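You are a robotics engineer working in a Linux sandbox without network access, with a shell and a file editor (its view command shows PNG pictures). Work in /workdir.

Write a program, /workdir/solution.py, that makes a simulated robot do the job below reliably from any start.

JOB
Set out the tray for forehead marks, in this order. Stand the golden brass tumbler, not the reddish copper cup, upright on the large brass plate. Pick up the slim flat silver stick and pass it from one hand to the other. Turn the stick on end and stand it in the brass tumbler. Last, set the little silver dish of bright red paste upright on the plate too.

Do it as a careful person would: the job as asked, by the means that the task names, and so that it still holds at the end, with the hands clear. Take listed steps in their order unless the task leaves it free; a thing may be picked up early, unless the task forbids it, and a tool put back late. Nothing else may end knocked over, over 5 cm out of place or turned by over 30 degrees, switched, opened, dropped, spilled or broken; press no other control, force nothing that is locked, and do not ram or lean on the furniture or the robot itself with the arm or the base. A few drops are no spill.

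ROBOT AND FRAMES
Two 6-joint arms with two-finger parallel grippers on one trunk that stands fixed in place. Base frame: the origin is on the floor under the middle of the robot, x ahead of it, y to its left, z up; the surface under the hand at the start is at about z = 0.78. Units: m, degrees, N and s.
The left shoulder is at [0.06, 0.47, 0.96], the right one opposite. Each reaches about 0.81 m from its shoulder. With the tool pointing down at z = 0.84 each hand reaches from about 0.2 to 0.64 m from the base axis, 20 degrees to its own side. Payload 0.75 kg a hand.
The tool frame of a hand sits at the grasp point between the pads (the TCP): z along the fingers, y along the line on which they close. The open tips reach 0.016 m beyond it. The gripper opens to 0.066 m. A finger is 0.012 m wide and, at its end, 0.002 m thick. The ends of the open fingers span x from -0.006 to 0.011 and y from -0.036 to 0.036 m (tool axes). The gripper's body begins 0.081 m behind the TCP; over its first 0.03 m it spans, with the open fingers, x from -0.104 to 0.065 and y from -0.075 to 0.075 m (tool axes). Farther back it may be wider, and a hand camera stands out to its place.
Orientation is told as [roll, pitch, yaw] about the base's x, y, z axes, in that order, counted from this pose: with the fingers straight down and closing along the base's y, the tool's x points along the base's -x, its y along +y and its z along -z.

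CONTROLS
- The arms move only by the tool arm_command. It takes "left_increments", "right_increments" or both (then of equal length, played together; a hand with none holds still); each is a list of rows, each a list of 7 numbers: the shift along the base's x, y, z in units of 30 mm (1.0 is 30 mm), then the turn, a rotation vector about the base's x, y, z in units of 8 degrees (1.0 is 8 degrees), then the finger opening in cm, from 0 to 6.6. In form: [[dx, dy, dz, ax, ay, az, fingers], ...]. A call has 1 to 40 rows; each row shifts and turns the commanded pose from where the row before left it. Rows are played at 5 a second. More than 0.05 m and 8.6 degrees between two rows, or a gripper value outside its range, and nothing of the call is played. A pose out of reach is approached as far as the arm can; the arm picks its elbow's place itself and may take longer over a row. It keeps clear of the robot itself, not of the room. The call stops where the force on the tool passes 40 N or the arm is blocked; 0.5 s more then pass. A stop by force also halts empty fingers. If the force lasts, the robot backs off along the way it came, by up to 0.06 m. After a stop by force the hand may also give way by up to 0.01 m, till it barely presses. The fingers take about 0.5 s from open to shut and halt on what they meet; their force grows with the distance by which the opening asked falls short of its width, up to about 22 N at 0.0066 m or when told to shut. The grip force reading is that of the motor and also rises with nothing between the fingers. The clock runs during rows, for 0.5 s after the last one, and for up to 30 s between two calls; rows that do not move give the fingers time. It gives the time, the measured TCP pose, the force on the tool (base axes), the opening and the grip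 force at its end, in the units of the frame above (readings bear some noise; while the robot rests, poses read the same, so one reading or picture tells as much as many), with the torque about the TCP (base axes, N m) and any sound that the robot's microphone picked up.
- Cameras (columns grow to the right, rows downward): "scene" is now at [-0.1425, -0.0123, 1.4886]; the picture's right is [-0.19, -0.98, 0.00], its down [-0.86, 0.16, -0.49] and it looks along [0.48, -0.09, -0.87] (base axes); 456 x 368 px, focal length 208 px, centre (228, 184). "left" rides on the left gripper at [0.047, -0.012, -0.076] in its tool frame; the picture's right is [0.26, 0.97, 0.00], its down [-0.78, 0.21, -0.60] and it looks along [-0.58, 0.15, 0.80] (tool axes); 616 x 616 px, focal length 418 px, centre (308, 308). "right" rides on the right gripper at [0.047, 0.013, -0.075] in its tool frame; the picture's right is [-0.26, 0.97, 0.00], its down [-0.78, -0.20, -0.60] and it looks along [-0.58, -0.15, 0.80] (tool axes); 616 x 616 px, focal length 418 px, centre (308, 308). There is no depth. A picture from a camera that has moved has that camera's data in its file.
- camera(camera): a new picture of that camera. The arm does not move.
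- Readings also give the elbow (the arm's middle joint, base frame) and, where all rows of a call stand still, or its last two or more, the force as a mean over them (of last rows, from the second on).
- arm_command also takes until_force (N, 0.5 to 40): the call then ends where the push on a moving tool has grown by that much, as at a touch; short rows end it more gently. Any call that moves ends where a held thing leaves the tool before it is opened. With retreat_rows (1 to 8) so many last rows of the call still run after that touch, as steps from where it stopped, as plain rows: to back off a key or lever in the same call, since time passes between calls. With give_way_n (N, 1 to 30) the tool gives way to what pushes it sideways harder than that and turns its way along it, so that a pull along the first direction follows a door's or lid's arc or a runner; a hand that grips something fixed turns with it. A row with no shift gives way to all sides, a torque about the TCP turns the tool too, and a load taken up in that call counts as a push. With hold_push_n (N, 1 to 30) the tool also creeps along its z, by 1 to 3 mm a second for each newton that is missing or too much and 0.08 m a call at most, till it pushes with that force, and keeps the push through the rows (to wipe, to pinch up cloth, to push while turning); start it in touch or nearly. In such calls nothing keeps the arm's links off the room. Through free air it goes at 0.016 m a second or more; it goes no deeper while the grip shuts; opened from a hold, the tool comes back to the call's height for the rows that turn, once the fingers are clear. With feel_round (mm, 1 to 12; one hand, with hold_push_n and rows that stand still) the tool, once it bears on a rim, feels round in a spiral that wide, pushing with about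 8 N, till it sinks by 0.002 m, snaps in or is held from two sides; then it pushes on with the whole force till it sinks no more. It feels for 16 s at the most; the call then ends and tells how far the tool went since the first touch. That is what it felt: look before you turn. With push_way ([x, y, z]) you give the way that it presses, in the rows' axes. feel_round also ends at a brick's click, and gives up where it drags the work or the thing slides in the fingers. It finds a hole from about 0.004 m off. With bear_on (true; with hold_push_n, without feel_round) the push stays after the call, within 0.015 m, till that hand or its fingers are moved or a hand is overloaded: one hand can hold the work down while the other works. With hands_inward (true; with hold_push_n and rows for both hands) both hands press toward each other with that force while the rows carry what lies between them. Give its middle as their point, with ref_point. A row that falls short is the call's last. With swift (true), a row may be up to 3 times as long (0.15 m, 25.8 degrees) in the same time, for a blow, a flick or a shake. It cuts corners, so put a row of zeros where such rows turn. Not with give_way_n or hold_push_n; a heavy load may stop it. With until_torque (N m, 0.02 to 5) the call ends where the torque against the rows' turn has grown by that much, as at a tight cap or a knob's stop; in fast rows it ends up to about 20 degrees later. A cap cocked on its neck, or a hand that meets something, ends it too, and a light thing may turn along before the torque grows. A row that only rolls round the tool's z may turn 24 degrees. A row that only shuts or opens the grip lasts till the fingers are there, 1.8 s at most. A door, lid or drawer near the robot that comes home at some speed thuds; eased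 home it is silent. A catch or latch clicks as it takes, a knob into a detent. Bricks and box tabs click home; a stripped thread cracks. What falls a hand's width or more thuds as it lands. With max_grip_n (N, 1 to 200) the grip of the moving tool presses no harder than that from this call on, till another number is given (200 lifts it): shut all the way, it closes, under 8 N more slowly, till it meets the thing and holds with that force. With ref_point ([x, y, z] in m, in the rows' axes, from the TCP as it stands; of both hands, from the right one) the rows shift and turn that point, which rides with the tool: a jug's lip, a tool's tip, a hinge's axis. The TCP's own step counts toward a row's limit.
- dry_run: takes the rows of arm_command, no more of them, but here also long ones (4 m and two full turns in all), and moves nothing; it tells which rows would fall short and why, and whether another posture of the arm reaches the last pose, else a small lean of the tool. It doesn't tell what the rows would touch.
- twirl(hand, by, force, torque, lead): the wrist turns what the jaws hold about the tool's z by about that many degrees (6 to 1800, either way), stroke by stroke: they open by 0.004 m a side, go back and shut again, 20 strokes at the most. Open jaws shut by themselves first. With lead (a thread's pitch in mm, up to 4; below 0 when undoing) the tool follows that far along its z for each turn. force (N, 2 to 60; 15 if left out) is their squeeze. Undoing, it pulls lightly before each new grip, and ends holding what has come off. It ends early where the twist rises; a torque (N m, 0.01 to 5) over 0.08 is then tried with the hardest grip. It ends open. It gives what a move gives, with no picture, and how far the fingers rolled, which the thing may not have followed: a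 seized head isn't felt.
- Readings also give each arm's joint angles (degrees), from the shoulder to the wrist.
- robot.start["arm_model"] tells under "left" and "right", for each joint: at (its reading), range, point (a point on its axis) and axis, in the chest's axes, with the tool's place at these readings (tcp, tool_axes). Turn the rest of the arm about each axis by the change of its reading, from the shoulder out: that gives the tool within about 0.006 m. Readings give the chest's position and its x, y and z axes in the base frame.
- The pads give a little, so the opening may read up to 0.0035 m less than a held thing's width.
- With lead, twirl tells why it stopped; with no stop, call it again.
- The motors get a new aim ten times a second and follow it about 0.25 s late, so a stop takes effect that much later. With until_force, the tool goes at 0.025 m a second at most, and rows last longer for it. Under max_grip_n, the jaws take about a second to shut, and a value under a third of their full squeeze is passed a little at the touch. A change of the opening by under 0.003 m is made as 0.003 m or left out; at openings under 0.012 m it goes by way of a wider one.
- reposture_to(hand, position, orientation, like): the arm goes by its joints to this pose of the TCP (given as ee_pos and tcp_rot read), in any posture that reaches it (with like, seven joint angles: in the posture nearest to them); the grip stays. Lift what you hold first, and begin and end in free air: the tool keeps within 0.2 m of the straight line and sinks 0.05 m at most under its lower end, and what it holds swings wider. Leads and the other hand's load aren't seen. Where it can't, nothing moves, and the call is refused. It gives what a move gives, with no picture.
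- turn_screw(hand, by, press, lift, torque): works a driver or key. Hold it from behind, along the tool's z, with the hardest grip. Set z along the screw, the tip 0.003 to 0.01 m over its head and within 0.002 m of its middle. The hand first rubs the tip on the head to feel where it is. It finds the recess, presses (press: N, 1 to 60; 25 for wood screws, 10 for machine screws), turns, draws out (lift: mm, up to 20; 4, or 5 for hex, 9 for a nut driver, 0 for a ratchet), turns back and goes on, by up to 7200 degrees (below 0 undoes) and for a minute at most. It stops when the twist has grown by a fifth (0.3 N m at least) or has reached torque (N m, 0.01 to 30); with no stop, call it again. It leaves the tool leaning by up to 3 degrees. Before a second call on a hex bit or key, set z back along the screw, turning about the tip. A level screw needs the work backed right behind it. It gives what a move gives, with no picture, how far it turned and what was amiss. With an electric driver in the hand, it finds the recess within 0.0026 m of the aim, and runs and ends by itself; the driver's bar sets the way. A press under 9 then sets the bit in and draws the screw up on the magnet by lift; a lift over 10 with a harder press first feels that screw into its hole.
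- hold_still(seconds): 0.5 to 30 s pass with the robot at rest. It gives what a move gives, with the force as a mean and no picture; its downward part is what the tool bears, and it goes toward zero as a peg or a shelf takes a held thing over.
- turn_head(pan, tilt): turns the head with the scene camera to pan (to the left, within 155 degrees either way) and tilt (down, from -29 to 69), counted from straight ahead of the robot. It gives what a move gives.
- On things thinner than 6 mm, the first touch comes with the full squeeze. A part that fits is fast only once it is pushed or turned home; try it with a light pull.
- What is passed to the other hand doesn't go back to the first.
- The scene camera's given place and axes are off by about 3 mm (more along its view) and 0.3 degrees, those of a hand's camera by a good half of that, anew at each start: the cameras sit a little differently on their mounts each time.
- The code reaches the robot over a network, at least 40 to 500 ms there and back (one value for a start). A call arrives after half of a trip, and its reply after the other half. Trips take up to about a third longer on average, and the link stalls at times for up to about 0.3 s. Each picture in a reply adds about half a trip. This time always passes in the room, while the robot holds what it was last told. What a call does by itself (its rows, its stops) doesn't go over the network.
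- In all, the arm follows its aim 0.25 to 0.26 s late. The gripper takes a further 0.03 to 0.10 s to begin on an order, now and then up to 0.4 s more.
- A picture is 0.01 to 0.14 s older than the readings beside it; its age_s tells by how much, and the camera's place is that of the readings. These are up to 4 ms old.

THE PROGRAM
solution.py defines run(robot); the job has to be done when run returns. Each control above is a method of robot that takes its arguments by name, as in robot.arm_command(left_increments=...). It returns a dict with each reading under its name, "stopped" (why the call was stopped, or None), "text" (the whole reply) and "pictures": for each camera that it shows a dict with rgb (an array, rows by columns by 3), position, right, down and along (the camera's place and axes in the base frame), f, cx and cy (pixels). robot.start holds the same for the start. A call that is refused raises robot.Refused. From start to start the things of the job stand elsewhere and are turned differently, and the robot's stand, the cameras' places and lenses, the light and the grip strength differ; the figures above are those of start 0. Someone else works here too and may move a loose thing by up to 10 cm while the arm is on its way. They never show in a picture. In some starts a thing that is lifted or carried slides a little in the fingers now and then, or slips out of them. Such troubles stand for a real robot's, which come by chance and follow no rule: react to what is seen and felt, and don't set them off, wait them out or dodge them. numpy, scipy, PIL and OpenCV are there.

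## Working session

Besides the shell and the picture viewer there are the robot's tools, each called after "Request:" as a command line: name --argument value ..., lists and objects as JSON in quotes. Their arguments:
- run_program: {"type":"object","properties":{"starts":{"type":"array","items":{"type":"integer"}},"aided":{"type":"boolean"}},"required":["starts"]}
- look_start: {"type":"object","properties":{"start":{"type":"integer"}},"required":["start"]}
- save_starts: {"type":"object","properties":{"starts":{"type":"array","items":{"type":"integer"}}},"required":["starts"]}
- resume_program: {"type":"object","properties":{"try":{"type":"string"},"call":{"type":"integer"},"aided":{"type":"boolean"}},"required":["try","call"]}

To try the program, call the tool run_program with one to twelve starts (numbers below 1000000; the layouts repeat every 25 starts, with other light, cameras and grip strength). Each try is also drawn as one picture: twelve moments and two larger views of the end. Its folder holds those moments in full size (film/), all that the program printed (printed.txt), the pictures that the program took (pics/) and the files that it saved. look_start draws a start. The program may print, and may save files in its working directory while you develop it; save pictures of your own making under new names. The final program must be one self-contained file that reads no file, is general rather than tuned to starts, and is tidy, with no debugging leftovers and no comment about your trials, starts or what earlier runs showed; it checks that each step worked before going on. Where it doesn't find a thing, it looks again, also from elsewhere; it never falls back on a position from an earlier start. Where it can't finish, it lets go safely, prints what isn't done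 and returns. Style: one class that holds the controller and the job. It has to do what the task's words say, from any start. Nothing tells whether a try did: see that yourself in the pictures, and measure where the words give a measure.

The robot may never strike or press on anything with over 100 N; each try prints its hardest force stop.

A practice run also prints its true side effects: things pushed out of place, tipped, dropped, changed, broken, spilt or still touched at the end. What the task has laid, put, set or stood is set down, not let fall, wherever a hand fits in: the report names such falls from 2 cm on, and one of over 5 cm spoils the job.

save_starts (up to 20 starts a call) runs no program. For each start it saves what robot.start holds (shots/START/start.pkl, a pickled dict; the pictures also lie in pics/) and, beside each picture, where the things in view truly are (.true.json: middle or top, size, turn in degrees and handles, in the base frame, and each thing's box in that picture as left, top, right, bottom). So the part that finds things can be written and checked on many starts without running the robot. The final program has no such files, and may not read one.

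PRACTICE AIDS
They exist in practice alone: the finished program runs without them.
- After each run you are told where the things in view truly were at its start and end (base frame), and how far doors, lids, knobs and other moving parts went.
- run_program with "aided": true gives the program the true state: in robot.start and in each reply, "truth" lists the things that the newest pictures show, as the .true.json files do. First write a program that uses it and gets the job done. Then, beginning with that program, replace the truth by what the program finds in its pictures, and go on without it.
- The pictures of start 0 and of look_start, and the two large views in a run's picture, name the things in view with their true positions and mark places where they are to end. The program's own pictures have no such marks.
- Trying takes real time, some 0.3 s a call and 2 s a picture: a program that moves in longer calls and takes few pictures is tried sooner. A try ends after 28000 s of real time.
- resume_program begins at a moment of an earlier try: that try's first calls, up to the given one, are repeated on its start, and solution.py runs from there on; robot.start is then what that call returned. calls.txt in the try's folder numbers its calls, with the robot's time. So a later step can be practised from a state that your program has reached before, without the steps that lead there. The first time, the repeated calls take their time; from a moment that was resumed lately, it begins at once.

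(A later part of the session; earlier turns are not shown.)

Request:
run_program --starts '[2,3,5,6,10,11,13,14,15,20]' --aided true

```text
start 2: the program ran to its end; ended at 287 s after 185 calls; force stops 0; side effects: none; picture: runs/016_start2/film.png
truly, at the start (base frame, m): brass tumbler middle [0.382, 0.294, 0.826], turned 36.0 degrees; brass offering plate middle [0.424, 0.014, 0.792], turned -2.0 degrees; silver tilak stick middle [0.361, -0.149, 0.784], turned -13.0 degrees; kumkum paste dish middle [0.477, -0.196, 0.786], turned 175.0 degrees; white tube rack middle [0.617, 0.425, 0.9], turned -88.0 degrees; copper cup middle [0.64, 0.0, 0.818], turned -90.0 degrees; sponge middle [0.65, -0.18, 0.796]; shallow white basket middle [0.617, 0.425, 0.953], turned -88.0 degrees; soap paste dish middle [0.61, 0.222, 0.787], turned -90.0 degrees; steel water jug middle [0.65, 0.12, 0.843], turned -90.0 degrees
truly, at the end (base frame, m): brass tumbler middle [0.392, 0.05, 0.831], turned 150.0 degrees; brass offering plate middle [0.424, 0.014, 0.792], turned -2.0 degrees; silver tilak stick middle [0.361, -0.149, 0.784], turned -13.0 degrees; kumkum paste dish middle [0.477, -0.196, 0.786], turned 175.0 degrees; white tube rack middle [0.617, 0.425, 0.9], turned -88.0 degrees; shallow white basket middle [0.617, 0.425, 0.953], turned -88.0 degrees; soap paste dish middle [0.61, 0.222, 0.787], turned -90.0 degrees
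truly, parts that move: top right drawer unit drawer slides from 0 (shut) to 470 (open) mm: 0 at the start, 0 to 0 on the way, 0 at the end; second right drawer unit drawer slides from 0 (shut) to 470 (open) mm: 0 at the start, 0 to 0 on the way, 0 at the end
#14 _sab<run sabotage 2 -97

start 3: the program ran to its end; ended at 306 s after 191 calls; force stops 0; side effects: none; picture: runs/016_start3/film.png
truly, at the start (base frame, m): brass tumbler middle [0.378, 0.205, 0.826], turned 84.0 degrees; brass offering plate middle [0.304, 0.03, 0.792], turned 6.0 degrees; silver tilak stick middle [0.229, -0.199, 0.784], turned 90.0 degrees; kumkum paste dish middle [0.398, -0.164, 0.786], turned 157.0 degrees; steel water jug middle [0.55, 0.17, 0.843], turned -90.0 degrees; copper cup middle [0.54, 0.05, 0.818], turned -90.0 degrees; soap paste dish middle [0.51, 0.272, 0.787], turned -90.0 degrees; white tube rack middle [0.518, 0.475, 0.9], turned -88.0 degrees; shallow white basket middle [0.518, 0.475, 0.953], turned -88.0 degrees; sponge middle [0.55, -0.13, 0.796]
truly, at the end (base frame, m): brass tumbler middle [0.28, 0.073, 0.831], turned -112.0 degrees; brass offering plate middle [0.304, 0.03, 0.792], turned 6.0 degrees; silver tilak stick middle [0.229, -0.199, 0.784], turned 90.0 degrees; kumkum paste dish middle [0.398, -0.164, 0.786], turned 157.0 degrees; white tube rack middle [0.518, 0.475, 0.9], turned -88.0 degrees; shallow white basket middle [0.518, 0.475, 0.953], turned -88.0 degrees; soap paste dish middle [0.51, 0.272, 0.787], turned -90.0 degrees; steel water jug middle [0.55, 0.17, 0.843], turned -90.0 degrees; sponge middle [0.55, -0.13, 0.796]; copper cup middle [0.54, 0.05, 0.818], turned -90.0 degrees
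truly, parts that move: casket lid turns from 0 (shut) to 105 (open) degrees: -0 at the start, -0 to -0 on the way, -0 at the end; top right drawer unit drawer slides from 0 (shut) to 470 (open) mm: 0 at the start, 0 to 0 on the way, 0 at the end; second right drawer unit drawer slides from 0 (shut) to 470 (open) mm: 0 at the start, 0 to 0 on the way, 0 at the end
#20 _sab<run sabotage 2 -108

start 5: the program ran to its end; ended at 253 s after 184 calls; force stops 0; side effects: brass tumbler was dropped, not set down; brass tumbler was let fall 7 cm into its place; picture: runs/016_start5/film.png
truly, at the start (base frame, m): brass tumbler middle [0.412, 0.273, 0.826], turned 53.0 degrees; brass offering plate middle [0.343, 0.058, 0.792], turned 85.0 degrees; silver tilak stick middle [0.313, -0.12, 0.784], turned -22.0 degrees; kumkum paste dish middle [0.472, -0.228, 0.786], turned -95.0 degrees; white tube rack middle [0.568, 0.425, 0.9], turned -88.0 degrees; soap paste dish middle [0.56, 0.222, 0.787], turned -90.0 degrees; steel water jug middle [0.6, 0.12, 0.843], turned -90.0 degrees; shallow white basket middle [0.568, 0.425, 0.953], turned -88.0 degrees; copper cup middle [0.59, 0.0, 0.818], turned -90.0 degrees; sponge middle [0.6, -0.18, 0.796]
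truly, at the end (base frame, m): brass tumbler middle [0.329, 0.091, 0.831], turned -177.0 degrees; brass offering plate middle [0.343, 0.06, 0.792], turned 85.0 degrees; silver tilak stick middle [0.313, -0.12, 0.784], turned -22.0 degrees; kumkum paste dish middle [0.472, -0.228, 0.786], turned -95.0 degrees; white tube rack middle [0.568, 0.425, 0.9], turned -88.0 degrees; shallow white basket middle [0.568, 0.425, 0.953], turned -88.0 degrees; soap paste dish middle [0.56, 0.222, 0.787], turned -90.0 degrees; steel water jug middle [0.6, 0.12, 0.843], turned -90.0 degrees; sponge middle [0.6, -0.18, 0.796]
truly, parts that move: top right drawer unit drawer slides from 0 (shut) to 470 (open) mm: 0 at the start, 0 to 0 on the way, 0 at the end; casket lid turns from 0 (shut) to 105 (open) degrees: -0 at the start, -0 to -0 on the way, -0 at the end; second right drawer unit drawer slides from 0 (shut) to 470 (open) mm: 0 at the start, 0 to 0 on the way, 0 at the end; alcove light switch rocker turns from -7 (shut) to 7 (open) degrees: 7 at the start, 7 to 7 on the way, 7 at the end; third right drawer unit drawer slides from 0 (shut) to 470 (open) mm: 0 at the start, 0 to 0 on the way, 0 at the end
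#16 _sab<run sabotage 0 -118

start 6: the program ran to its end; ended at 251 s after 184 calls; force stops 0; side effects: none; picture: runs/016_start6/film.png
truly, at the start (base frame, m): brass tumbler middle [0.304, 0.341, 0.826], turned -90.0 degrees; brass offering plate middle [0.35, 0.05, 0.792], turned -90.0 degrees; silver tilak stick middle [0.256, -0.134, 0.784], turned -90.0 degrees; kumkum paste dish middle [0.391, -0.18, 0.786], turned 84.0 degrees; white tube rack middle [0.518, 0.475, 0.9], turned -88.0 degrees; shallow white basket middle [0.518, 0.475, 0.953], turned -88.0 degrees; copper cup middle [0.54, 0.05, 0.818], turned -90.0 degrees; steel water jug middle [0.55, 0.17, 0.843], turned -90.0 degrees; sponge middle [0.55, -0.13, 0.796]; soap paste dish middle [0.51, 0.272, 0.787], turned -90.0 degrees; alcove light switch rocker middle [0.69, 0.231, 1.263], turned to 7.0 degrees (shut -7.0, open 7.0)
truly, at the end (base frame, m): brass tumbler middle [0.331, 0.081, 0.831], turned 107.0 degrees; brass offering plate middle [0.35, 0.05, 0.792], turned -90.0 degrees; silver tilak stick middle [0.256, -0.134, 0.784], turned -90.0 degrees; kumkum paste dish middle [0.391, -0.18, 0.786], turned 84.0 degrees; white tube rack middle [0.518, 0.475, 0.9], turned -88.0 degrees; shallow white basket middle [0.518, 0.475, 0.953], turned -88.0 degrees; soap paste dish middle [0.51, 0.272, 0.787], turned -90.0 degrees; steel water jug middle [0.55, 0.17, 0.843], turned -90.0 degrees; sponge middle [0.55, -0.13, 0.796]; copper cup middle [0.54, 0.05, 0.818], turned -90.0 degrees
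truly, parts that move: alcove light switch rocker turns from -7 (shut) to 7 (open) degrees: 7 at the start, 7 to 7 on the way, 7 at the end; casket lid turns from 0 (shut) to 105 (open) degrees: -0 at the start, -0 to -0 on the way, -0 at the end; top right drawer unit drawer slides from 0 (shut) to 470 (open) mm: 0 at the start, 0 to 0 on the way, 0 at the end
#13 _sab<run sabotage 2 -80

start 10: the program ran to its end; ended at 142 s after 96 calls; force stops 0; side effects: none; picture: runs/016_start10/film.png
truly, at the start (base frame, m): brass tumbler middle [0.361, 0.217, 0.826], turned 109.0 degrees; brass offering plate middle [0.345, 0.009, 0.792], turned 167.0 degrees; silver tilak stick middle [0.315, -0.206, 0.784], turned 85.0 degrees; kumkum paste dish middle [0.486, -0.237, 0.786], turned -23.0 degrees; steel water jug middle [0.6, 0.12, 0.843], turned -90.0 degrees; sponge middle [0.6, -0.18, 0.796]; copper cup middle [0.59, 0.0, 0.818], turned -90.0 degrees; soap paste dish middle [0.56, 0.222, 0.787], turned -90.0 degrees; white tube rack middle [0.567, 0.425, 0.9], turned -88.0 degrees
truly, at the end (base frame, m): brass tumbler middle [0.323, 0.043, 0.831], turned 110.0 degrees; brass offering plate middle [0.345, 0.009, 0.792], turned 167.0 degrees; silver tilak stick middle [0.315, -0.206, 0.784], turned 85.0 degrees; kumkum paste dish middle [0.486, -0.237, 0.786], turned -23.0 degrees; white tube rack middle [0.567, 0.425, 0.9], turned -88.0 degrees; shallow white basket middle [0.567, 0.425, 0.953], turned -88.0 degrees; soap paste dish middle [0.56, 0.222, 0.787], turned -90.0 degrees; sponge middle [0.6, -0.18, 0.796]; steel water jug middle [0.6, 0.12, 0.843], turned -90.0 degrees
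truly, parts that move: top right drawer unit drawer slides from 0 (shut) to 470 (open) mm: 0 at the start, 0 to 0 on the way, 0 at the end; casket lid turns from 0 (shut) to 105 (open) degrees: -0 at the start, -0 to -0 on the way, -0 at the end
#18 _sab<run sabotage 4 -58

start 11: the program ran to its end; ended at 272 s after 177 calls; force stops 0; side effects: none; picture: runs/016_start11/film.png
truly, at the start (base frame, m): brass tumbler middle [0.291, 0.128, 0.826], turned 122.0 degrees; brass offering plate middle [0.4, -0.05, 0.792], turned -90.0 degrees; silver tilak stick middle [0.369, -0.289, 0.784], turned 100.0 degrees; kumkum paste dish middle [0.478, -0.32, 0.786], turned -110.0 degrees; sponge middle [0.6, -0.23, 0.796]; copper cup middle [0.59, -0.05, 0.818], turned -90.0 degrees; steel water jug middle [0.6, 0.07, 0.843], turned -90.0 degrees; soap paste dish middle [0.56, 0.172, 0.787], turned -90.0 degrees; white tube rack middle [0.568, 0.375, 0.9], turned -88.0 degrees; shallow white basket middle [0.568, 0.375, 0.953], turned -88.0 degrees
truly, at the end (base frame, m): brass tumbler middle [0.364, -0.013, 0.831], turned 27.0 degrees; brass offering plate middle [0.4, -0.05, 0.792], turned -90.0 degrees; silver tilak stick middle [0.369, -0.289, 0.784], turned 100.0 degrees; kumkum paste dish middle [0.478, -0.32, 0.786], turned -110.0 degrees; white tube rack middle [0.568, 0.375, 0.9], turned -88.0 degrees; shallow white basket middle [0.568, 0.375, 0.953], turned -88.0 degrees; soap paste dish middle [0.56, 0.172, 0.787], turned -90.0 degrees; sponge middle [0.6, -0.23, 0.796]; steel water jug middle [0.6, 0.07, 0.843], turned -90.0 degrees
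truly, parts that move: top right drawer unit drawer slides from 0 (shut) to 470 (open) mm: 0 at the start, 0 to 0 on the way, 0 at the end; second right drawer unit drawer slides from 0 (shut) to 470 (open) mm: 0 at the start, 0 to 0 on the way, 0 at the end; alcove light switch rocker turns from -7 (shut) to 7 (open) degrees: 7 at the start, 7 to 7 on the way, 7 at the end; casket lid turns from 0 (shut) to 105 (open) degrees: -0 at the start, -0 to -0 on the way, -0 at the end
#15 _sab<run sabotage 3 -28

start 13: the program ran to its end; ended at 257 s after 170 calls; force stops 0; side effects: brass tumbler was dropped, not set down; brass tumbler was let fall 6 cm into its place; picture: runs/016_start13/film.png
truly, at the start (base frame, m): brass tumbler middle [0.474, 0.239, 0.826], turned 11.0 degrees; brass offering plate middle [0.45, 0.0, 0.792], turned -90.0 degrees; silver tilak stick middle [0.514, -0.151, 0.784], turned 168.0 degrees; kumkum paste dish middle [0.502, -0.213, 0.786], turned -100.0 degrees; white tube rack middle [0.618, 0.425, 0.9], turned -88.0 degrees; shallow white basket middle [0.618, 0.425, 0.953], turned -88.0 degrees; steel water jug middle [0.65, 0.12, 0.843], turned -90.0 degrees; copper cup middle [0.64, 0.0, 0.818], turned -90.0 degrees; soap paste dish middle [0.61, 0.222, 0.787], turned -90.0 degrees
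truly, at the end (base frame, m): brass tumbler middle [0.413, 0.034, 0.831], turned 146.0 degrees; brass offering plate middle [0.45, 0.0, 0.792], turned -90.0 degrees; silver tilak stick middle [0.514, -0.151, 0.784], turned 168.0 degrees; kumkum paste dish middle [0.502, -0.213, 0.786], turned -100.0 degrees; white tube rack middle [0.618, 0.425, 0.9], turned -88.0 degrees; shallow white basket middle [0.618, 0.425, 0.953], turned -88.0 degrees; soap paste dish middle [0.61, 0.222, 0.787], turned -90.0 degrees
truly, parts that move: top right drawer unit drawer slides from 0 (shut) to 470 (open) mm: 0 at the start, 0 to 0 on the way, 0 at the end; casket lid turns from 0 (shut) to 105 (open) degrees: -0 at the start, -0 to -0 on the way, -0 at the end; second right drawer unit drawer slides from 0 (shut) to 470 (open) mm: 0 at the start, 0 to 0 on the way, 0 at the end; third right drawer unit drawer slides from 0 (shut) to 470 (open) mm: 0 at the start, 0 to 0 on the way, 0 at the end
#14 _sab<run sabotage 0 10

start 14: the program ran to its end; ended at 171 s after 111 calls; force stops 0; side effects: brass tumbler tipped; picture: runs/016_start14/film.png
truly, at the start (base frame, m): brass tumbler middle [0.302, 0.297, 0.826], turned 139.0 degrees; brass offering plate middle [0.35, 0.05, 0.792], turned -90.0 degrees; silver tilak stick middle [0.22, -0.2, 0.784], turned 119.0 degrees; kumkum paste dish middle [0.382, -0.141, 0.786], turned -110.0 degrees; white tube rack middle [0.518, 0.475, 0.9], turned -88.0 degrees; shallow white basket middle [0.518, 0.475, 0.953], turned -88.0 degrees; steel water jug middle [0.55, 0.17, 0.843], turned -90.0 degrees; soap paste dish middle [0.51, 0.272, 0.787], turned -90.0 degrees; alcove light switch rocker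 middle [0.69, 0.231, 1.263], turned to 7.0 degrees (shut -7.0, open 7.0); sponge middle [0.55, -0.13, 0.796]; copper cup middle [0.54, 0.05, 0.818], turned -90.0 degrees; steel water pot middle [0.636, 0.418, 0.813], turned -90.0 degrees
truly, at the end (base frame, m): brass tumbler middle [0.248, 0.203, 0.807], turned 20.0 degrees; brass offering plate middle [0.35, 0.05, 0.792], turned -90.0 degrees; silver tilak stick middle [0.22, -0.2, 0.784], turned 119.0 degrees; kumkum paste dish middle [0.382, -0.141, 0.786], turned -110.0 degrees; white tube rack middle [0.518, 0.475, 0.9], turned -88.0 degrees; shallow white basket middle [0.518, 0.475, 0.953], turned -88.0 degrees; soap paste dish middle [0.51, 0.272, 0.787], turned -90.0 degrees; steel water jug middle [0.55, 0.17, 0.843], turned -90.0 degrees; sponge middle [0.55, -0.13, 0.796]; copper cup middle [0.54, 0.05, 0.818], turned -90.0 degrees
truly, parts that move: alcove light switch rocker turns from -7 (shut) to 7 (open) degrees: 7 at the start, 7 to 7 on the way, 7 at the end; casket lid turns from 0 (shut) to 105 (open) degrees: -0 at the start, -0 to -0 on the way, -0 at the end; top right drawer unit drawer slides from 0 (shut) to 470 (open) mm: 0 at the start, 0 to 0 on the way, 0 at the end
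#14 _sab<run sabotage 4 -56
#48 attempt<run Setback: the tumbler is not to be seen
#79 attempt<run Setback: the tumbler is not to be seen
#109 attempt<run Setback: the tumbler is not to be seen

start 15: the program ran to its end; ended at 287 s after 178 calls; force stops 0; side effects: none; picture: runs/016_start15/film.png
truly, at the start (base frame, m): brass tumbler middle [0.253, 0.228, 0.826], turned -108.0 degrees; brass offering plate middle [0.35, 0.0, 0.792], turned -90.0 degrees; silver tilak stick middle [0.422, -0.176, 0.784], turned -136.0 degrees; kumkum paste dish middle [0.423, -0.263, 0.786], turned 88.0 degrees; steel water jug middle [0.55, 0.12, 0.843], turned -90.0 degrees; soap paste dish middle [0.51, 0.222, 0.787], turned -90.0 degrees; copper cup middle [0.54, 0.0, 0.818], turned -90.0 degrees; white tube rack middle [0.518, 0.425, 0.9], turned -88.0 degrees; shallow white basket middle [0.518, 0.425, 0.953], turned -88.0 degrees; sponge middle [0.55, -0.18, 0.796]
truly, at the end (base frame, m): brass tumbler middle [0.328, 0.039, 0.831], turned -111.0 degrees; brass offering plate middle [0.35, 0.0, 0.792], turned -90.0 degrees; silver tilak stick middle [0.422, -0.176, 0.784], turned -136.0 degrees; kumkum paste dish middle [0.423, -0.263, 0.786], turned 88.0 degrees; white tube rack middle [0.518, 0.425, 0.9], turned -88.0 degrees; shallow white basket middle [0.518, 0.425, 0.953], turned -88.0 degrees; soap paste dish middle [0.51, 0.222, 0.787], turned -90.0 degrees; steel water jug middle [0.55, 0.12, 0.843], turned -90.0 degrees; sponge middle [0.55, -0.18, 0.796]
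truly, parts that move: casket lid turns from 0 (shut) to 105 (open) degrees: -0 at the start, -0 to -0 on the way, -0 at the end; top right drawer unit drawer slides from 0 (shut) to 470 (open) mm: 0 at the start, 0 to 0 on the way, 0 at the end; second right drawer unit drawer slides from 0 (shut) to 470 (open) mm: 0 at the start, 0 to 0 on the way, 0 at the end
#13 _sab<run sabotage 2 -37

start 20: the program ran to its end; ended at 304 s after 179 calls; force stops 0; side effects: none; picture: runs/016_start20/film.png
truly, at the start (base frame, m): brass tumbler middle [0.364, 0.179, 0.826], turned -67.0 degrees; brass offering plate middle [0.386, 0.002, 0.792], turned 95.0 degrees; silver tilak stick middle [0.295, -0.192, 0.784], turned -30.0 degrees; kumkum paste dish middle [0.398, -0.213, 0.786], turned 37.0 degrees; sponge middle [0.6, -0.18, 0.796]; copper cup middle [0.59, 0.0, 0.818], turned -90.0 degrees; steel water jug middle [0.6, 0.12, 0.843], turned -90.0 degrees; soap paste dish middle [0.56, 0.222, 0.787], turned -90.0 degrees; white tube rack middle [0.567, 0.425, 0.9], turned -88.0 degrees
truly, at the end (base frame, m): brass tumbler middle [0.367, 0.029, 0.831], turned -71.0 degrees; brass offering plate middle [0.386, 0.002, 0.792], turned 95.0 degrees; silver tilak stick middle [0.295, -0.192, 0.784], turned -30.0 degrees; kumkum paste dish middle [0.398, -0.213, 0.786], turned 37.0 degrees; white tube rack middle [0.567, 0.425, 0.9], turned -88.0 degrees; shallow white basket middle [0.567, 0.425, 0.953], turned -88.0 degrees; soap paste dish middle [0.56, 0.222, 0.787], turned -90.0 degrees; steel water jug middle [0.6, 0.12, 0.843], turned -90.0 degrees; sponge middle [0.6, -0.18, 0.796]
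truly, parts that move: top right drawer unit drawer slides from 0 (shut) to 470 (open) mm: 0 at the start, 0 to 0 on the way, 0 at the end; casket lid turns from 0 (shut) to 105 (open) degrees: -0 at the start, -0 to -0 on the way, -0 at the end; alcove light switch rocker turns from -7 (shut) to 7 (open) degrees: 7 at the start, 7 to 7 on the way, 7 at the end
#13 _sab<run sabotage 3 -56
```

```bash
cd /workdir; wc dev/*.py; cat dev/job.py
```

```text
    13     38    702 dev/a1.py
    18     55    817 dev/a10.py
    14     50    741 dev/a2.py
    22     90   1367 dev/a3.py
    36    106   2082 dev/a4.py
    12     37    632 dev/a5.py
    19     47   1174 dev/a6.py
    32     94   1613 dev/a7.py
    15     43    800 dev/a8.py
    22     56   1488 dev/a9.py
     7     16    310 dev/b1.py
    23     57   1297 dev/b2.py
     8     22    330 dev/b3.py
    10     48    522 dev/b4.py
    16     69   1010 dev/b5.py
    19     79   1281 dev/b6.py
     7     22    345 dev/build.py
    23     70   1108 dev/common.py
     8     31    434 dev/crop.py
    60    397   3384 dev/dbg.py
     9     23    318 dev/ed.py
    41    192   2376 dev/ev.py
    16     63   1017 dev/hd.py
    15     66   1110 dev/held.py
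     7     40    416 dev/idx.py
   594   3158  28544 dev/job.py
   258   1178  11763 dev/job_v0.py
   424   2139  19874 dev/job_v1.py
   490   2568  23287 dev/job_v2.py
    20     47    986 dev/kin.py
     8     36    475 dev/list.py
    16     89   1133 dev/ly.py
    19    116   1115 dev/lya.py
    14     89   1057 dev/lyb.py
    10     50    653 dev/lyv.py
    13     37    600 dev/mont.py
    28    148   1788 dev/off.py
    17     43    958 dev/p_keep.py
     4      8    252 dev/probe.py
    14     41    660 dev/rch.py
    22    111   1090 dev/re_st.py
    15     46    761 dev/re_tip.py
    43    270   2073 dev/sab.py
    10     33    469 dev/show.py
    10     35    577 dev/sm.py
    19     78   1101 dev/sq.py
    11     44    464 dev/st.py
    13     57    708 dev/td.py
    17     77   1029 dev/up.py
   392   2565  20514 dev/vis.py
  2953  14874 148605 total
STEPS = ("standing the brass tumbler on the plate", "passing the stick and standing it in the tumbler",
         "setting the dish of red paste on the plate")
FINGERTIPS = np.array([0.003, 0.0, 0.016])
SHOULDER = {"left": np.array([0.06, 0.47, 0.96]), "right": np.array([0.06, -0.47, 0.96])}
PARK = {"left": np.array([0.27, 0.27, 1.04]), "right": np.array([0.27, -0.27, 1.04])}
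TIPS_TO_WRIST = 0.216
WRIST_REACH = 0.555
HANDOVER = np.array([-0.05, -0.14, 0.14])
PLATE_FLOOR = 0.005
CARRY_HEIGHT = 0.04
HEAD_DEPTH = 0.009
STICK_AXIS = 0.004
HEAD_TO_GRIP = 0.048
LYING_AXIS = 0.03
LYING_SEARCH = ((0.0, 0.0), (-0.04, 0.05), (0.0, 0.13), (-0.08, 0.22), (0.02, 0.24), (-0.04, 0.34))
LAYING_PLACE = np.array([-0.045, 0.23, 0.0])
LAYING_HEADING = -70.0
HANDOVER_APPROACH = ((0.05, 0.0, 0.035), (0.04, 0.03, 0.015), (0.04, -0.03, 0.015), (0.025, 0.0, 0.012),
                     (0.005, 0.0, 0.008), (-HEAD_DEPTH, 0.0, 0.008))
STICK_APPROACH = ((0.05, 0.09, 0.12, 180), (0.04, 0.035, 0.02, 9), (0.03, 0.012, 0.015, 9))


def posture(yaw, tilt=0.0):
    """Yaw, and lean of the fingers along x and y, for a hand that faces `yaw` and leans that way by `tilt`."""
    return np.r_[yaw, tilt * level(yaw)[:2]]


def orientation(angles):
    """Tool axes for a posture."""
    yaw, lean_x, lean_y = angles
    turn = Rotation.from_rotvec([lean_y, -lean_x, 0.0], degrees=True) * Rotation.from_euler("z", yaw, degrees=True)
    return turn.as_matrix() @ np.diag([-1.0, 1.0, -1.0])


def heading_of(vector):
    return np.degrees(np.arctan2(vector[1], vector[0]))


def turn_between(first, second):
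    return (second - first + 180) % 360 - 180


def in_line(yaw, heading):
    """The direction nearest to `yaw` that runs along `heading`, forward or back."""
    return yaw + turn_between(2 * yaw, 2 * heading) / 2


def apart(a, b):
    return np.linalg.norm((a - b)[:2])


def in_reach(hand, points, angles, gap):
    """Whether the arm, not nearly stretched, can hold the fingertips at all `points` and `gap` short of them."""
    backs = np.outer([TIPS_TO_WRIST, TIPS_TO_WRIST + gap], orientation(angles)[:, 2])
    wrists = np.reshape(points, (-1, 1, 3)) - backs
    return np.linalg.norm(wrists - SHOULDER[hand], axis=-1).max() < WRIST_REACH


def leaning_out(hand, point, angles, gap=0.0):
    """The posture, leaning away from the shoulder as far as it takes to reach."""
    outward = np.r_[0.0, level(heading_of(point - SHOULDER[hand]))[:2]]
    postures = [angles + extra * outward for extra in range(36)]
    return next((each for each in postures if in_reach(hand, point, each, gap)), postures[-1])


def leaning_ahead(hand, points, yaw, tilt, gap=0.0):
    """The posture with level fingertips that reaches and is nearest to this yaw and tilt."""
    changes = sorted(product(range(-60, 61, 5), range(0, 31, 2)), key=lambda change: abs(change[0]) + 3 * change[1])
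    postures = [posture(yaw + turn, tilt + extra) for turn, extra in changes]
    return next((each for each in postures if in_reach(hand, points, each, gap)), postures[0])


def meeting_point(sights, guess):
    """Where lines of sight cross, kept on the last of them."""
    across = [(np.eye(3) - np.outer(sight.ray, sight.ray), sight.origin) for sight in sights]
    across.append((0.015 * np.eye(3), guess))
    point = np.linalg.solve(sum(weight for weight, _ in across), sum(weight @ origin for weight, origin in across))
    last = sights[-1]
    return last.origin + last.ray * ((point - last.origin) @ last.ray)


def facing(hand, point, heading):
    """The upright posture nearest to `heading` that the wrist can turn to over `point`."""
    arm = heading_of(point - SHOULDER[hand])
    return posture(arm + np.clip(turn_between(arm, heading), -168, 168))


class Setback(Exception):
    """A step did not work out and has to be tried afresh."""


class TrayJob:
    def __init__(self, robot):
        self.robot = robot
        self.readings = robot.start
        self.angles = {hand: posture(0.0) for hand in SHOULDER}
        self.opening = {hand: OPEN for hand in SHOULDER}
        self.taken_from = {}
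        self.stick_head = None
        self.plate = None
        self.done = 0
        self.finished = False
        self.white = {name: white_point(picture["rgb"]) for name, picture in robot.start["pictures"].items()}
        self.mount = {hand: np.zeros(3) for hand in SHOULDER}
        for hand in SHOULDER:
            self.mount[hand] = camera_offset(self.view_of(hand, robot.start["pictures"][hand]), self.width(hand))

    # Moving

    def position(self, hand):
        return np.array(self.readings[hand + "_ee_pos"])

    def rotation(self, hand):
        turn = Rotation.from_euler("xyz", self.readings[hand + "_tcp_rot"], degrees=True)
        return turn.as_matrix() @ orientation(posture(0.0))

    def width(self, hand):
        return self.readings[hand + "_grip_width"]

    def tips(self, hand):
        return self.position(hand) + self.rotation(hand) @ FINGERTIPS

    def from_tips(self, hand, point):
        """Where a point lies from the fingertips, in the tool's axes."""
        return (point - self.tips(hand)) @ self.rotation(hand)

    def rows(self, hand, steps):
        """Steps of (shift in m, turn in degrees) as the robot takes them."""
        rows = np.column_stack([np.array(steps) / np.repeat([0.03, 8], 3), np.full(len(steps), 100 * self.opening[hand])])
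        return {hand + "_increments": np.round(rows, 4).tolist()}

    def play(self, hand, steps):
        for first in range(0, len(steps), 40):
            self.readings = self.robot.arm_command(**self.rows(hand, steps[first:first + 40]))
            if self.readings["stopped"]:
                raise Setback(self.readings["stopped"])

    def move(self, hand, point, angles=None, gap=0.0, speed=0.15, tolerance=0.005):
        """Takes the fingertips straight to `gap` short of a point, then makes up for what the soft joints left."""
        angles = self.angles[hand] if angles is None else angles
        target = point - orientation(angles) @ (FINGERTIPS + [0, 0, gap])
        for _ in range(4):
            start, before = self.position(hand), self.angles[hand]
            askew = Rotation.from_matrix(self.rotation(hand) @ orientation(before).T).as_rotvec()
            turn = np.linalg.norm(angles - before) + np.degrees(np.linalg.norm(askew))
            count = int(np.ceil(1.5 * max(np.linalg.norm(target - start) / (0.2 * speed), turn / 8)))
            shares = np.linspace(0, 1, count + 1)
            shares = shares * shares * (3 - 2 * shares)
            turns = Rotation.from_rotvec(np.outer(1 - shares, askew)) * Rotation.from_matrix(
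                [orientation(before + share * (angles - before)) for share in shares])
            steps = np.column_stack([np.outer(np.diff(shares), target - start),
                                     (turns[1:] * turns[:-1].inv()).as_rotvec(degrees=True)])
            self.angles[hand] = angles
            self.play(hand, [*steps, np.zeros(6)])
            if np.linalg.norm(target - self.position(hand)) < tolerance:
                break

    def clear_of_robot(self, hand, point, angles):
        """The posture, leaning away from the robot's own body as far as it takes to get down to `point`."""
        for lean in range(0, 31, 5):
            leaning = angles - [0.0, lean, 0.0]
            axes = orientation(leaning)
            shift = point - [0.008, 0.0, 0.008] - axes @ FINGERTIPS - self.position(hand)
            turn = Rotation.from_matrix(axes @ self.rotation(hand).T).as_rotvec(degrees=True)
            rows = self.rows(hand, [np.r_[shift + 0.12 * UP, turn], np.r_[-0.12 * UP, 0, 0, 0]])
            if "robot's body" not in self.robot.dry_run(**rows)["text"]:
                break
        return leaning

    def grip(self, hand, opening):
        self.opening[hand] = opening
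        self.play(hand, np.zeros((4, 6)))

    def holds(self, hand):
        return self.width(hand) > self.opening[hand] + 0.002 and self.readings[hand + "_grasp_force"] > 5

    def touch_down(self, hand, travel, way=-UP):
        """Advances the hand in small steps till it bears on something, then eases off. False if it met nothing.

        Friction alone can stall the hand or raise the force reading, so a touch has to show in both.
        """
        step, start, behind, free = 0.0017, self.position(hand), 0.0, [5.0]
        for _ in range(int((travel + 0.03) / step)):
            before = self.position(hand)
            if (before - start) @ way > travel:
                break
            self.play(hand, [np.r_[step * way, 0, 0, 0], np.zeros(6)])
            lost, push = step - (self.position(hand) - before) @ way, self.readings[hand + "_force"][2]
            if lost < 0.3 * step:
                behind = 0.0
                free.append(push)
< truncated lines 281-385 >
...= fit.centre, 0.04
            off = self.from_tips(hand, rim)
            if gap < 0.01 and abs(off[0]) < 0.003 and abs(off[1]) < 0.0013:
                return rim
            if np.hypot(*off[:2]) < 0.4 * gap:
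                gap = max(0.007, gap - 0.035)
            self.move(hand, rim, gap=gap, speed=0.08, tolerance=0.002 if gap < 0.01 else 0.005)
        raise Setback(f"the fingers do not line up with the {thing.name}")

    def set_on_plate(self, hand, thing, goal, plate):
        """Carries a thing low to where the fingertips are at `goal`, following the plate if that has moved."""
        for _ in range(3):
            self.move(hand, goal + (CARRY_HEIGHT - PLATE_FLOOR) * UP, speed=0.08)
            fit = see(self.look("scene"), PLATE, plate, 0.12)
            if fit is None or apart(fit.centre, plate) < 0.008:
                break
            goal, plate = goal + (fit.centre - plate) * [1, 1, 0], fit.centre
        self.move(hand, goal + 0.015 * UP, speed=0.04, tolerance=0.003)
        if not self.touch_down(hand, 0.04):
            raise Setback(f"the {thing.name} did not meet the plate")
        self.check_hold(hand, thing.name)
        self.withdraw(hand, OPEN)

    def fetch(self, hand, thing, seen, plate, shift, angles):
        """Takes a round thing by its sides and stands it `shift` from the middle of the plate."""
        rim = self.close_in(hand, thing, seen, angles)
        self.move(hand, rim - thing.grip_depth * UP, speed=0.05, tolerance=0.003)
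        if thing is DISH:
            self.touch_down(hand, 0.02)
        # The hand's readings and the head camera disagree a little, and by about as much over the plate.
        bias = rim - seen if apart(rim, seen) < 0.015 else np.zeros(3)
        goal = np.r_[(plate + shift + bias)[:2], COUNTER + PLATE_FLOOR + thing.height] + self.tips(hand) - rim
        self.take(hand, thing.name, 0.046, 0.05, 0.063)
        self.set_on_plate(hand, thing, goal, plate)

    def place_tumbler(self):
        hand = "left"
        plate, tumbler = self.find(PLATE, hand), self.seek(TUMBLER, hand)
        self.plate = plate if self.plate is None else self.plate
        yaw = heading_of(plate - SHOULDER[hand])
        shift = -0.042 * level(yaw)
        if tumbler is None or (hand in self.taken_from and not self.stands(tumbler)):
            self.right_tumbler(plate, shift)
        else:
            angles = leaning_ahead(hand, [plate + shift + 0.06 * UP, tumbler], yaw, 15.0, 0.07)
            self.fetch(hand, TUMBLER, tumbler, plate, shift, angles)

    def place_dish(self):
        hand = "right"
        plate, tumbler, dish = (self.find(thing, hand) for thing in (PLATE, TUMBLER, DISH))
        inward = heading_of(tumbler - plate)
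        shift = -0.04 * level(inward)
        self.fetch(hand, DISH, dish, plate, shift, leaning_ahead(hand, [plate + shift, dish], inward - 35, 20.0, 0.07))

    # A fallen tumbler

    def look_down(self, point, gap, yaw=-50.0, tilt=10.0):
        """A picture from the left hand, which stands back from `point` so that the fingers do not hide it."""
        angles = leaning_out("left", point, posture(yaw, tilt), gap)
        self.move("left", point - 0.4 * gap * level(yaw), angles, gap, speed=0.12)
        return self.look("left")

    def stands(self, rim):
        return shows_standing(self.look_down(rim, 0.08), rim)

    def find_lying(self, plate):
        """The best match for the lying tumbler on the plate and on the counter to its left."""
        spots = [np.r_[plate[:2] + shift, COUNTER + LYING_AXIS] for shift in LYING_SEARCH]
        lying = max((spot_lying(self.look_down(spot, 0.17), spot, 0.16) for spot in spots), key=lambda found: found.score)
        if lying.score < 0.4:
            raise Setback("the tumbler is not to be seen")
        return lying

    def over_lying(self, lying, yaw, tilt):
        """Brings the open fingers over the lying tumbler, in line with it. Gives it as seen from there."""
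        for gap in (0.13, 0.085, 0.085, 0.085, 0.085):
            yaw, near = in_line(yaw, lying.heading), np.r_[lying.middle[:2], COUNTER + LYING_AXIS]
            view = self.look_down(near, gap, yaw, tilt)
            lying = spot_lying(view, near, 0.5 * gap)
            if lying.score < 0.35 or shows_standing(view, near):
                raise Setback("the tumbler does not lie where it did")
            if gap < 0.1 and apart(lying.middle, near) < 0.012 and abs(in_line(yaw, lying.heading) - yaw) < 5:
                return lying
        raise Setback("the fingers do not line up with the lying tumbler")

    def take_lying(self, point):
        """Takes the lying tumbler by its middle, at `point`. Gives where that lies from the fingertips."""
        hand = "left"
        way = self.rotation(hand)[:, 2]
        self.move(hand, point, gap=0.04, speed=0.05, tolerance=0.002)
        self.move(hand, point, gap=0.022, speed=0.05, tolerance=0.003)
        self.touch_down(hand, (point - self.tips(hand)) @ way + 0.015, way)
        held = self.from_tips(hand, point) * [1, 0, 1]
        self.take(hand, TUMBLER.name, 0.04, 0.044, 0.06)
        return held

    def right_tumbler(self, plate, shift):
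        """Lays the tumbler on the free counter so that the wrist can turn it upright, and stands it on the plate."""
        hand = "left"
        place = np.r_[(self.plate + LAYING_PLACE)[:2], COUNTER + LYING_AXIS]
        place[1] = max(place[1], plate[1] + PLATE.radius + 0.06)
        lying = self.find_lying(plate)
        for _ in range(3):
            lying = self.over_lying(lying, -5.0, 10.0)
            if apart(lying.middle, place) < 0.04 and abs(turn_between(LAYING_HEADING, lying.heading)) < 30:
                break
            slope = np.degrees(lying.rise - 0.05)
            if abs(turn_between(self.angles[hand][0], lying.heading)) < 90:
                angles = posture(LAYING_HEADING, 10.0 - slope)
            else:
                angles = posture(LAYING_HEADING + 180, 10.0 + slope)
            self.taken_from[hand] = (place - orientation(angles) @ self.take_lying(lying.middle), angles)
            self.put_back(hand)
            lying.middle, lying.heading = place, LAYING_HEADING
        else:
            raise Setback("the tumbler does not lie the right way round")
        lying = self.over_lying(lying, LAYING_HEADING, -35.0)
        if abs(turn_between(self.angles[hand][0], lying.heading)) > 90:
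            raise Setback("the tumbler does not lie the right way round")
        angles = posture(heading_of(plate - SHOULDER[hand]) - 35, 52.0)
        middle = np.r_[(plate + shift)[:2], COUNTER + PLATE_FLOOR + TUMBLER.height / 2]
        goal = middle - orientation(angles) @ self.take_lying(lying.middle)
        raised = np.r_[self.tips(hand)[:2], goal[2] + 0.048]
        self.move(hand, raised, speed=0.06)
        self.move(hand, raised, angles)
        self.move(hand, np.r_[goal[:2], raised[2]], speed=0.08)
        self.set_on_plate(hand, TUMBLER, goal, plate)
        self.park(hand)
        if not self.stands(self.find(TUMBLER, hand)):
            raise Setback("the tumbler has not stayed upright")

    # The stick

    def find_stick(self):
        sticks = []
        for view, spot in self.look_around("right"):
            sticks.append(spot_stick(view, spot + STICK_AXIS * UP, 0.21, range(0, 360, 4)))
            if sticks[-1].score > 0.42:
                break
        stick = max(sticks, key=lambda found: found.score)
        if stick.score < 0.32:
            raise Setback("the stick is not to be seen")
        return stick

    def pick_stick(self):
        """Takes the stick across its middle in the right hand. Gives the place of its head from the fingertips."""
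        hand, stick, stage = "right", self.find_stick(), 0
        for _ in range(7):
            self.opening[hand], gap, half, swing = STICK_APPROACH[stage]
            point = stick.head - HEAD_TO_GRIP * level(stick.heading)
            angles = leaning_out(hand, point, facing(hand, point, stick.heading), 0.09)
            if stage:
                angles = self.clear_of_robot(hand, point, angles)
            aim = point - 0.3 * gap * level(stick.heading)
            self.move(hand, aim, angles, gap, speed=0.1, tolerance=0.002 + gap / 10)
            before = stick
            stick = spot_stick(self.look(hand), before.head, half, before.heading + np.arange(-swing, swing + 1, 3))
            if stick.score < (0.25 if stage else 0.3):
                raise Setback("the stick is not where it was")
            stage += apart(stick.head, before.head) < 0.035 and abs(turn_between(before.heading, stick.heading)) < 15
            if stage == len(STICK_APPROACH):
                break
        else:
            raise Setback("the fingers do not line up with the stick")
        roll = abs(self.rotation(hand)[2, 1])
        self.opening[hand] = 0.03 if roll < 0.1 else 0.014
        self.move(hand, stick.head - HEAD_TO_GRIP * level(stick.heading), gap=0.005, speed=0.03, tolerance=0.002)
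        self.touch_down(hand, 0.03)
        head = self.from_tips(hand, np.r_[stick.head[:2], self.tips(hand)[2] + STICK_AXIS]) * [1, 0, 1]
        self.take(hand, "stick", 0.0, 0.002, 0.009)
        return head

    def pass_stick(self, head, place):
        """The left hand takes the head end-on from the right, and notes its place from the left fingertips."""
        taking = leaning_ahead("left", place, -75.0, 52.0)
        pitch = self.angles["right"][1:] @ level(self.angles["right"][0])[:2]
        offering = posture(taking[0] + 180, 90 - np.hypot(*taking[1:]) + pitch)
        self.move("right", self.tips("right") + 0.03 * UP, tolerance=0.02)
        self.move("right", place - orientation(offering) @ head, offering, speed=0.1)
        self.check_hold("right", "stick")
        guess = head = self.tips("right") + self.rotation("right") @ head
        self.opening["left"] = 0.045
        sights = []
        for gap, aside, half in HANDOVER_APPROACH:
            self.move("left", head + aside * orientation(taking)[:, 1], taking, gap, speed=0.06 if sights else 0.15, tolerance=0.002)
            sights.append(spot_head(self.look("left"), head, half))
            if sights[-1].score < 0.2:
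                raise Setback("the end of the stick is not to be seen")
            head = meeting_point(sights, guess)
        if abs(self.from_tips("left", head)[1]) > 0.002:
            self.move("left", head, gap=-HEAD_DEPTH, speed=0.03, tolerance=0.002)
        self.stick_head = self.from_tips("left", head) * [1, 0, 1]
        self.taken_from["left"] = (place - 0.06 * UP, taking)
        self.grip("left", 0.0)
        if not self.holds("left"):
            self.withdraw("left", 0.045)
            raise Setback("the left hand missed the stick")
        self.withdraw("right", 0.03)
        self.park("right")
        self.check_hold("left", "stick")

    def stand_stick(self, head, rim):
        hand = "left"
        angles = leaning_out(hand, rim, posture(heading_of(rim - SHOULDER[hand]), 6.0), 0.135)
        axes, tip = orientation(angles), head + [0.0, 0.0, STICK_BEYOND_HEAD]
        self.move(hand, np.r_[self.tips(hand)[:2], 0.98], tolerance=0.02)
        for _ in range(6):
            way = axes @ unit(tip - head)
            entry = rim - 0.05 * way * [1, 1, 0] - axes @ tip
            self.move(hand, entry - 0.03 * way, angles, speed=0.1, tolerance=0.004)
            self.check_hold(hand, "stick")
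            view = self.look(hand)
            held = spot_tip(view, self.tips(hand) + self.rotation(hand) @ head)
            fit = see(view, TUMBLER, rim, 0.12)
            if fit is None:
                raise Setback("the tumbler is not where it was")
            change = apart(fit.centre, rim) + np.linalg.norm(self.from_tips(hand, held.tip) - tip)
            rim, tip = fit.centre, self.from_tips(hand, held.tip)
            if change < 0.006:
                break
        entry = rim - 0.05 * way * [1, 1, 0] - axes @ tip
        self.move(hand, entry - 0.012 * way, speed=0.05, tolerance=0.003)
        if self.touch_down(hand, 0.025, way):
            raise Setback("the stick has met the tumbler's rim")
        self.move(hand, entry + 0.06 * way, speed=0.05)
        self.touch_down(hand, 0.04, way)
        self.check_hold(hand, "stick")
        self.withdraw(hand, self.width(hand) + 0.016)

    def place_stick(self):
        rim = self.find(TUMBLER, "left") + PLATE_FLOOR * UP
        if not self.holds("left"):
            if self.stick_head is not None and self.stick_in_tumbler():
                return
            self.clear_away()
            self.pass_stick(self.pick_stick(), np.r_[self.plate[:2], COUNTER] + HANDOVER)
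        self.stand_stick(self.stick_head, rim)

    # The job

    def on_plate(self, thing, hand):
        plate, rim = self.find(PLATE, hand), self.seek(thing, hand)
        return rim is not None and apart(rim, plate) < 0.065

    def stick_in_tumbler(self):
        hand = "left"
        rim = self.find(TUMBLER, hand)
        for turn in (0, 50, -50):
            yaw = heading_of(rim - SHOULDER[hand]) + turn
            above = rim + 0.1 * UP - 0.015 * level(yaw)
            self.move(hand, above, leaning_out(hand, above, posture(yaw)), tolerance=0.015)
            view = self.look(hand)
            fit = see(view, TUMBLER, rim, 0.04)
            if fit and silver_in_mouth(view, fit.centre) > 0.3:
                return True
        return False

    def steps_that_hold(self, done):
        """How many of the first `done` steps are seen to hold."""
        checks = (lambda: self.on_plate(TUMBLER, "left"), self.stick_in_tumbler, lambda: self.on_plate(DISH, "right"))
        for count, check in enumerate(checks[:done]):
            holds = check()
            self.clear_away(keep_stick=True)
            if not holds:
                return count
        return done

    def attempt(self, action, *arguments):
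        """Runs an action, and tells whether it went through."""
        try:
            action(*arguments)
        except (Setback, self.robot.Refused) as setback:
            print(f"Setback: {setback}")
            return False
        return True

    def advance(self):
        """Does the next step, starting from whatever is seen to hold."""
        self.clear_away(keep_stick=self.done == 1)
        self.done = self.steps_that_hold(self.done)
        self.clear_away(keep_stick=self.done == 1)
        if self.done < len(STEPS):
            (self.place_tumbler, self.place_stick, self.place_dish)[self.done]()
            self.done += 1
        else:
            self.finished = True

    def run(self):
        for _ in range(16):
            if not self.finished:
                self.attempt(self.advance)
        if not any(self.attempt(self.clear_away) for _ in range(3)):
            print("Not done: clearing the hands")
        for step in STEPS[self.done:]:
            print(f"Not done: {step}")


def run(robot):
    TrayJob(robot).run()
```

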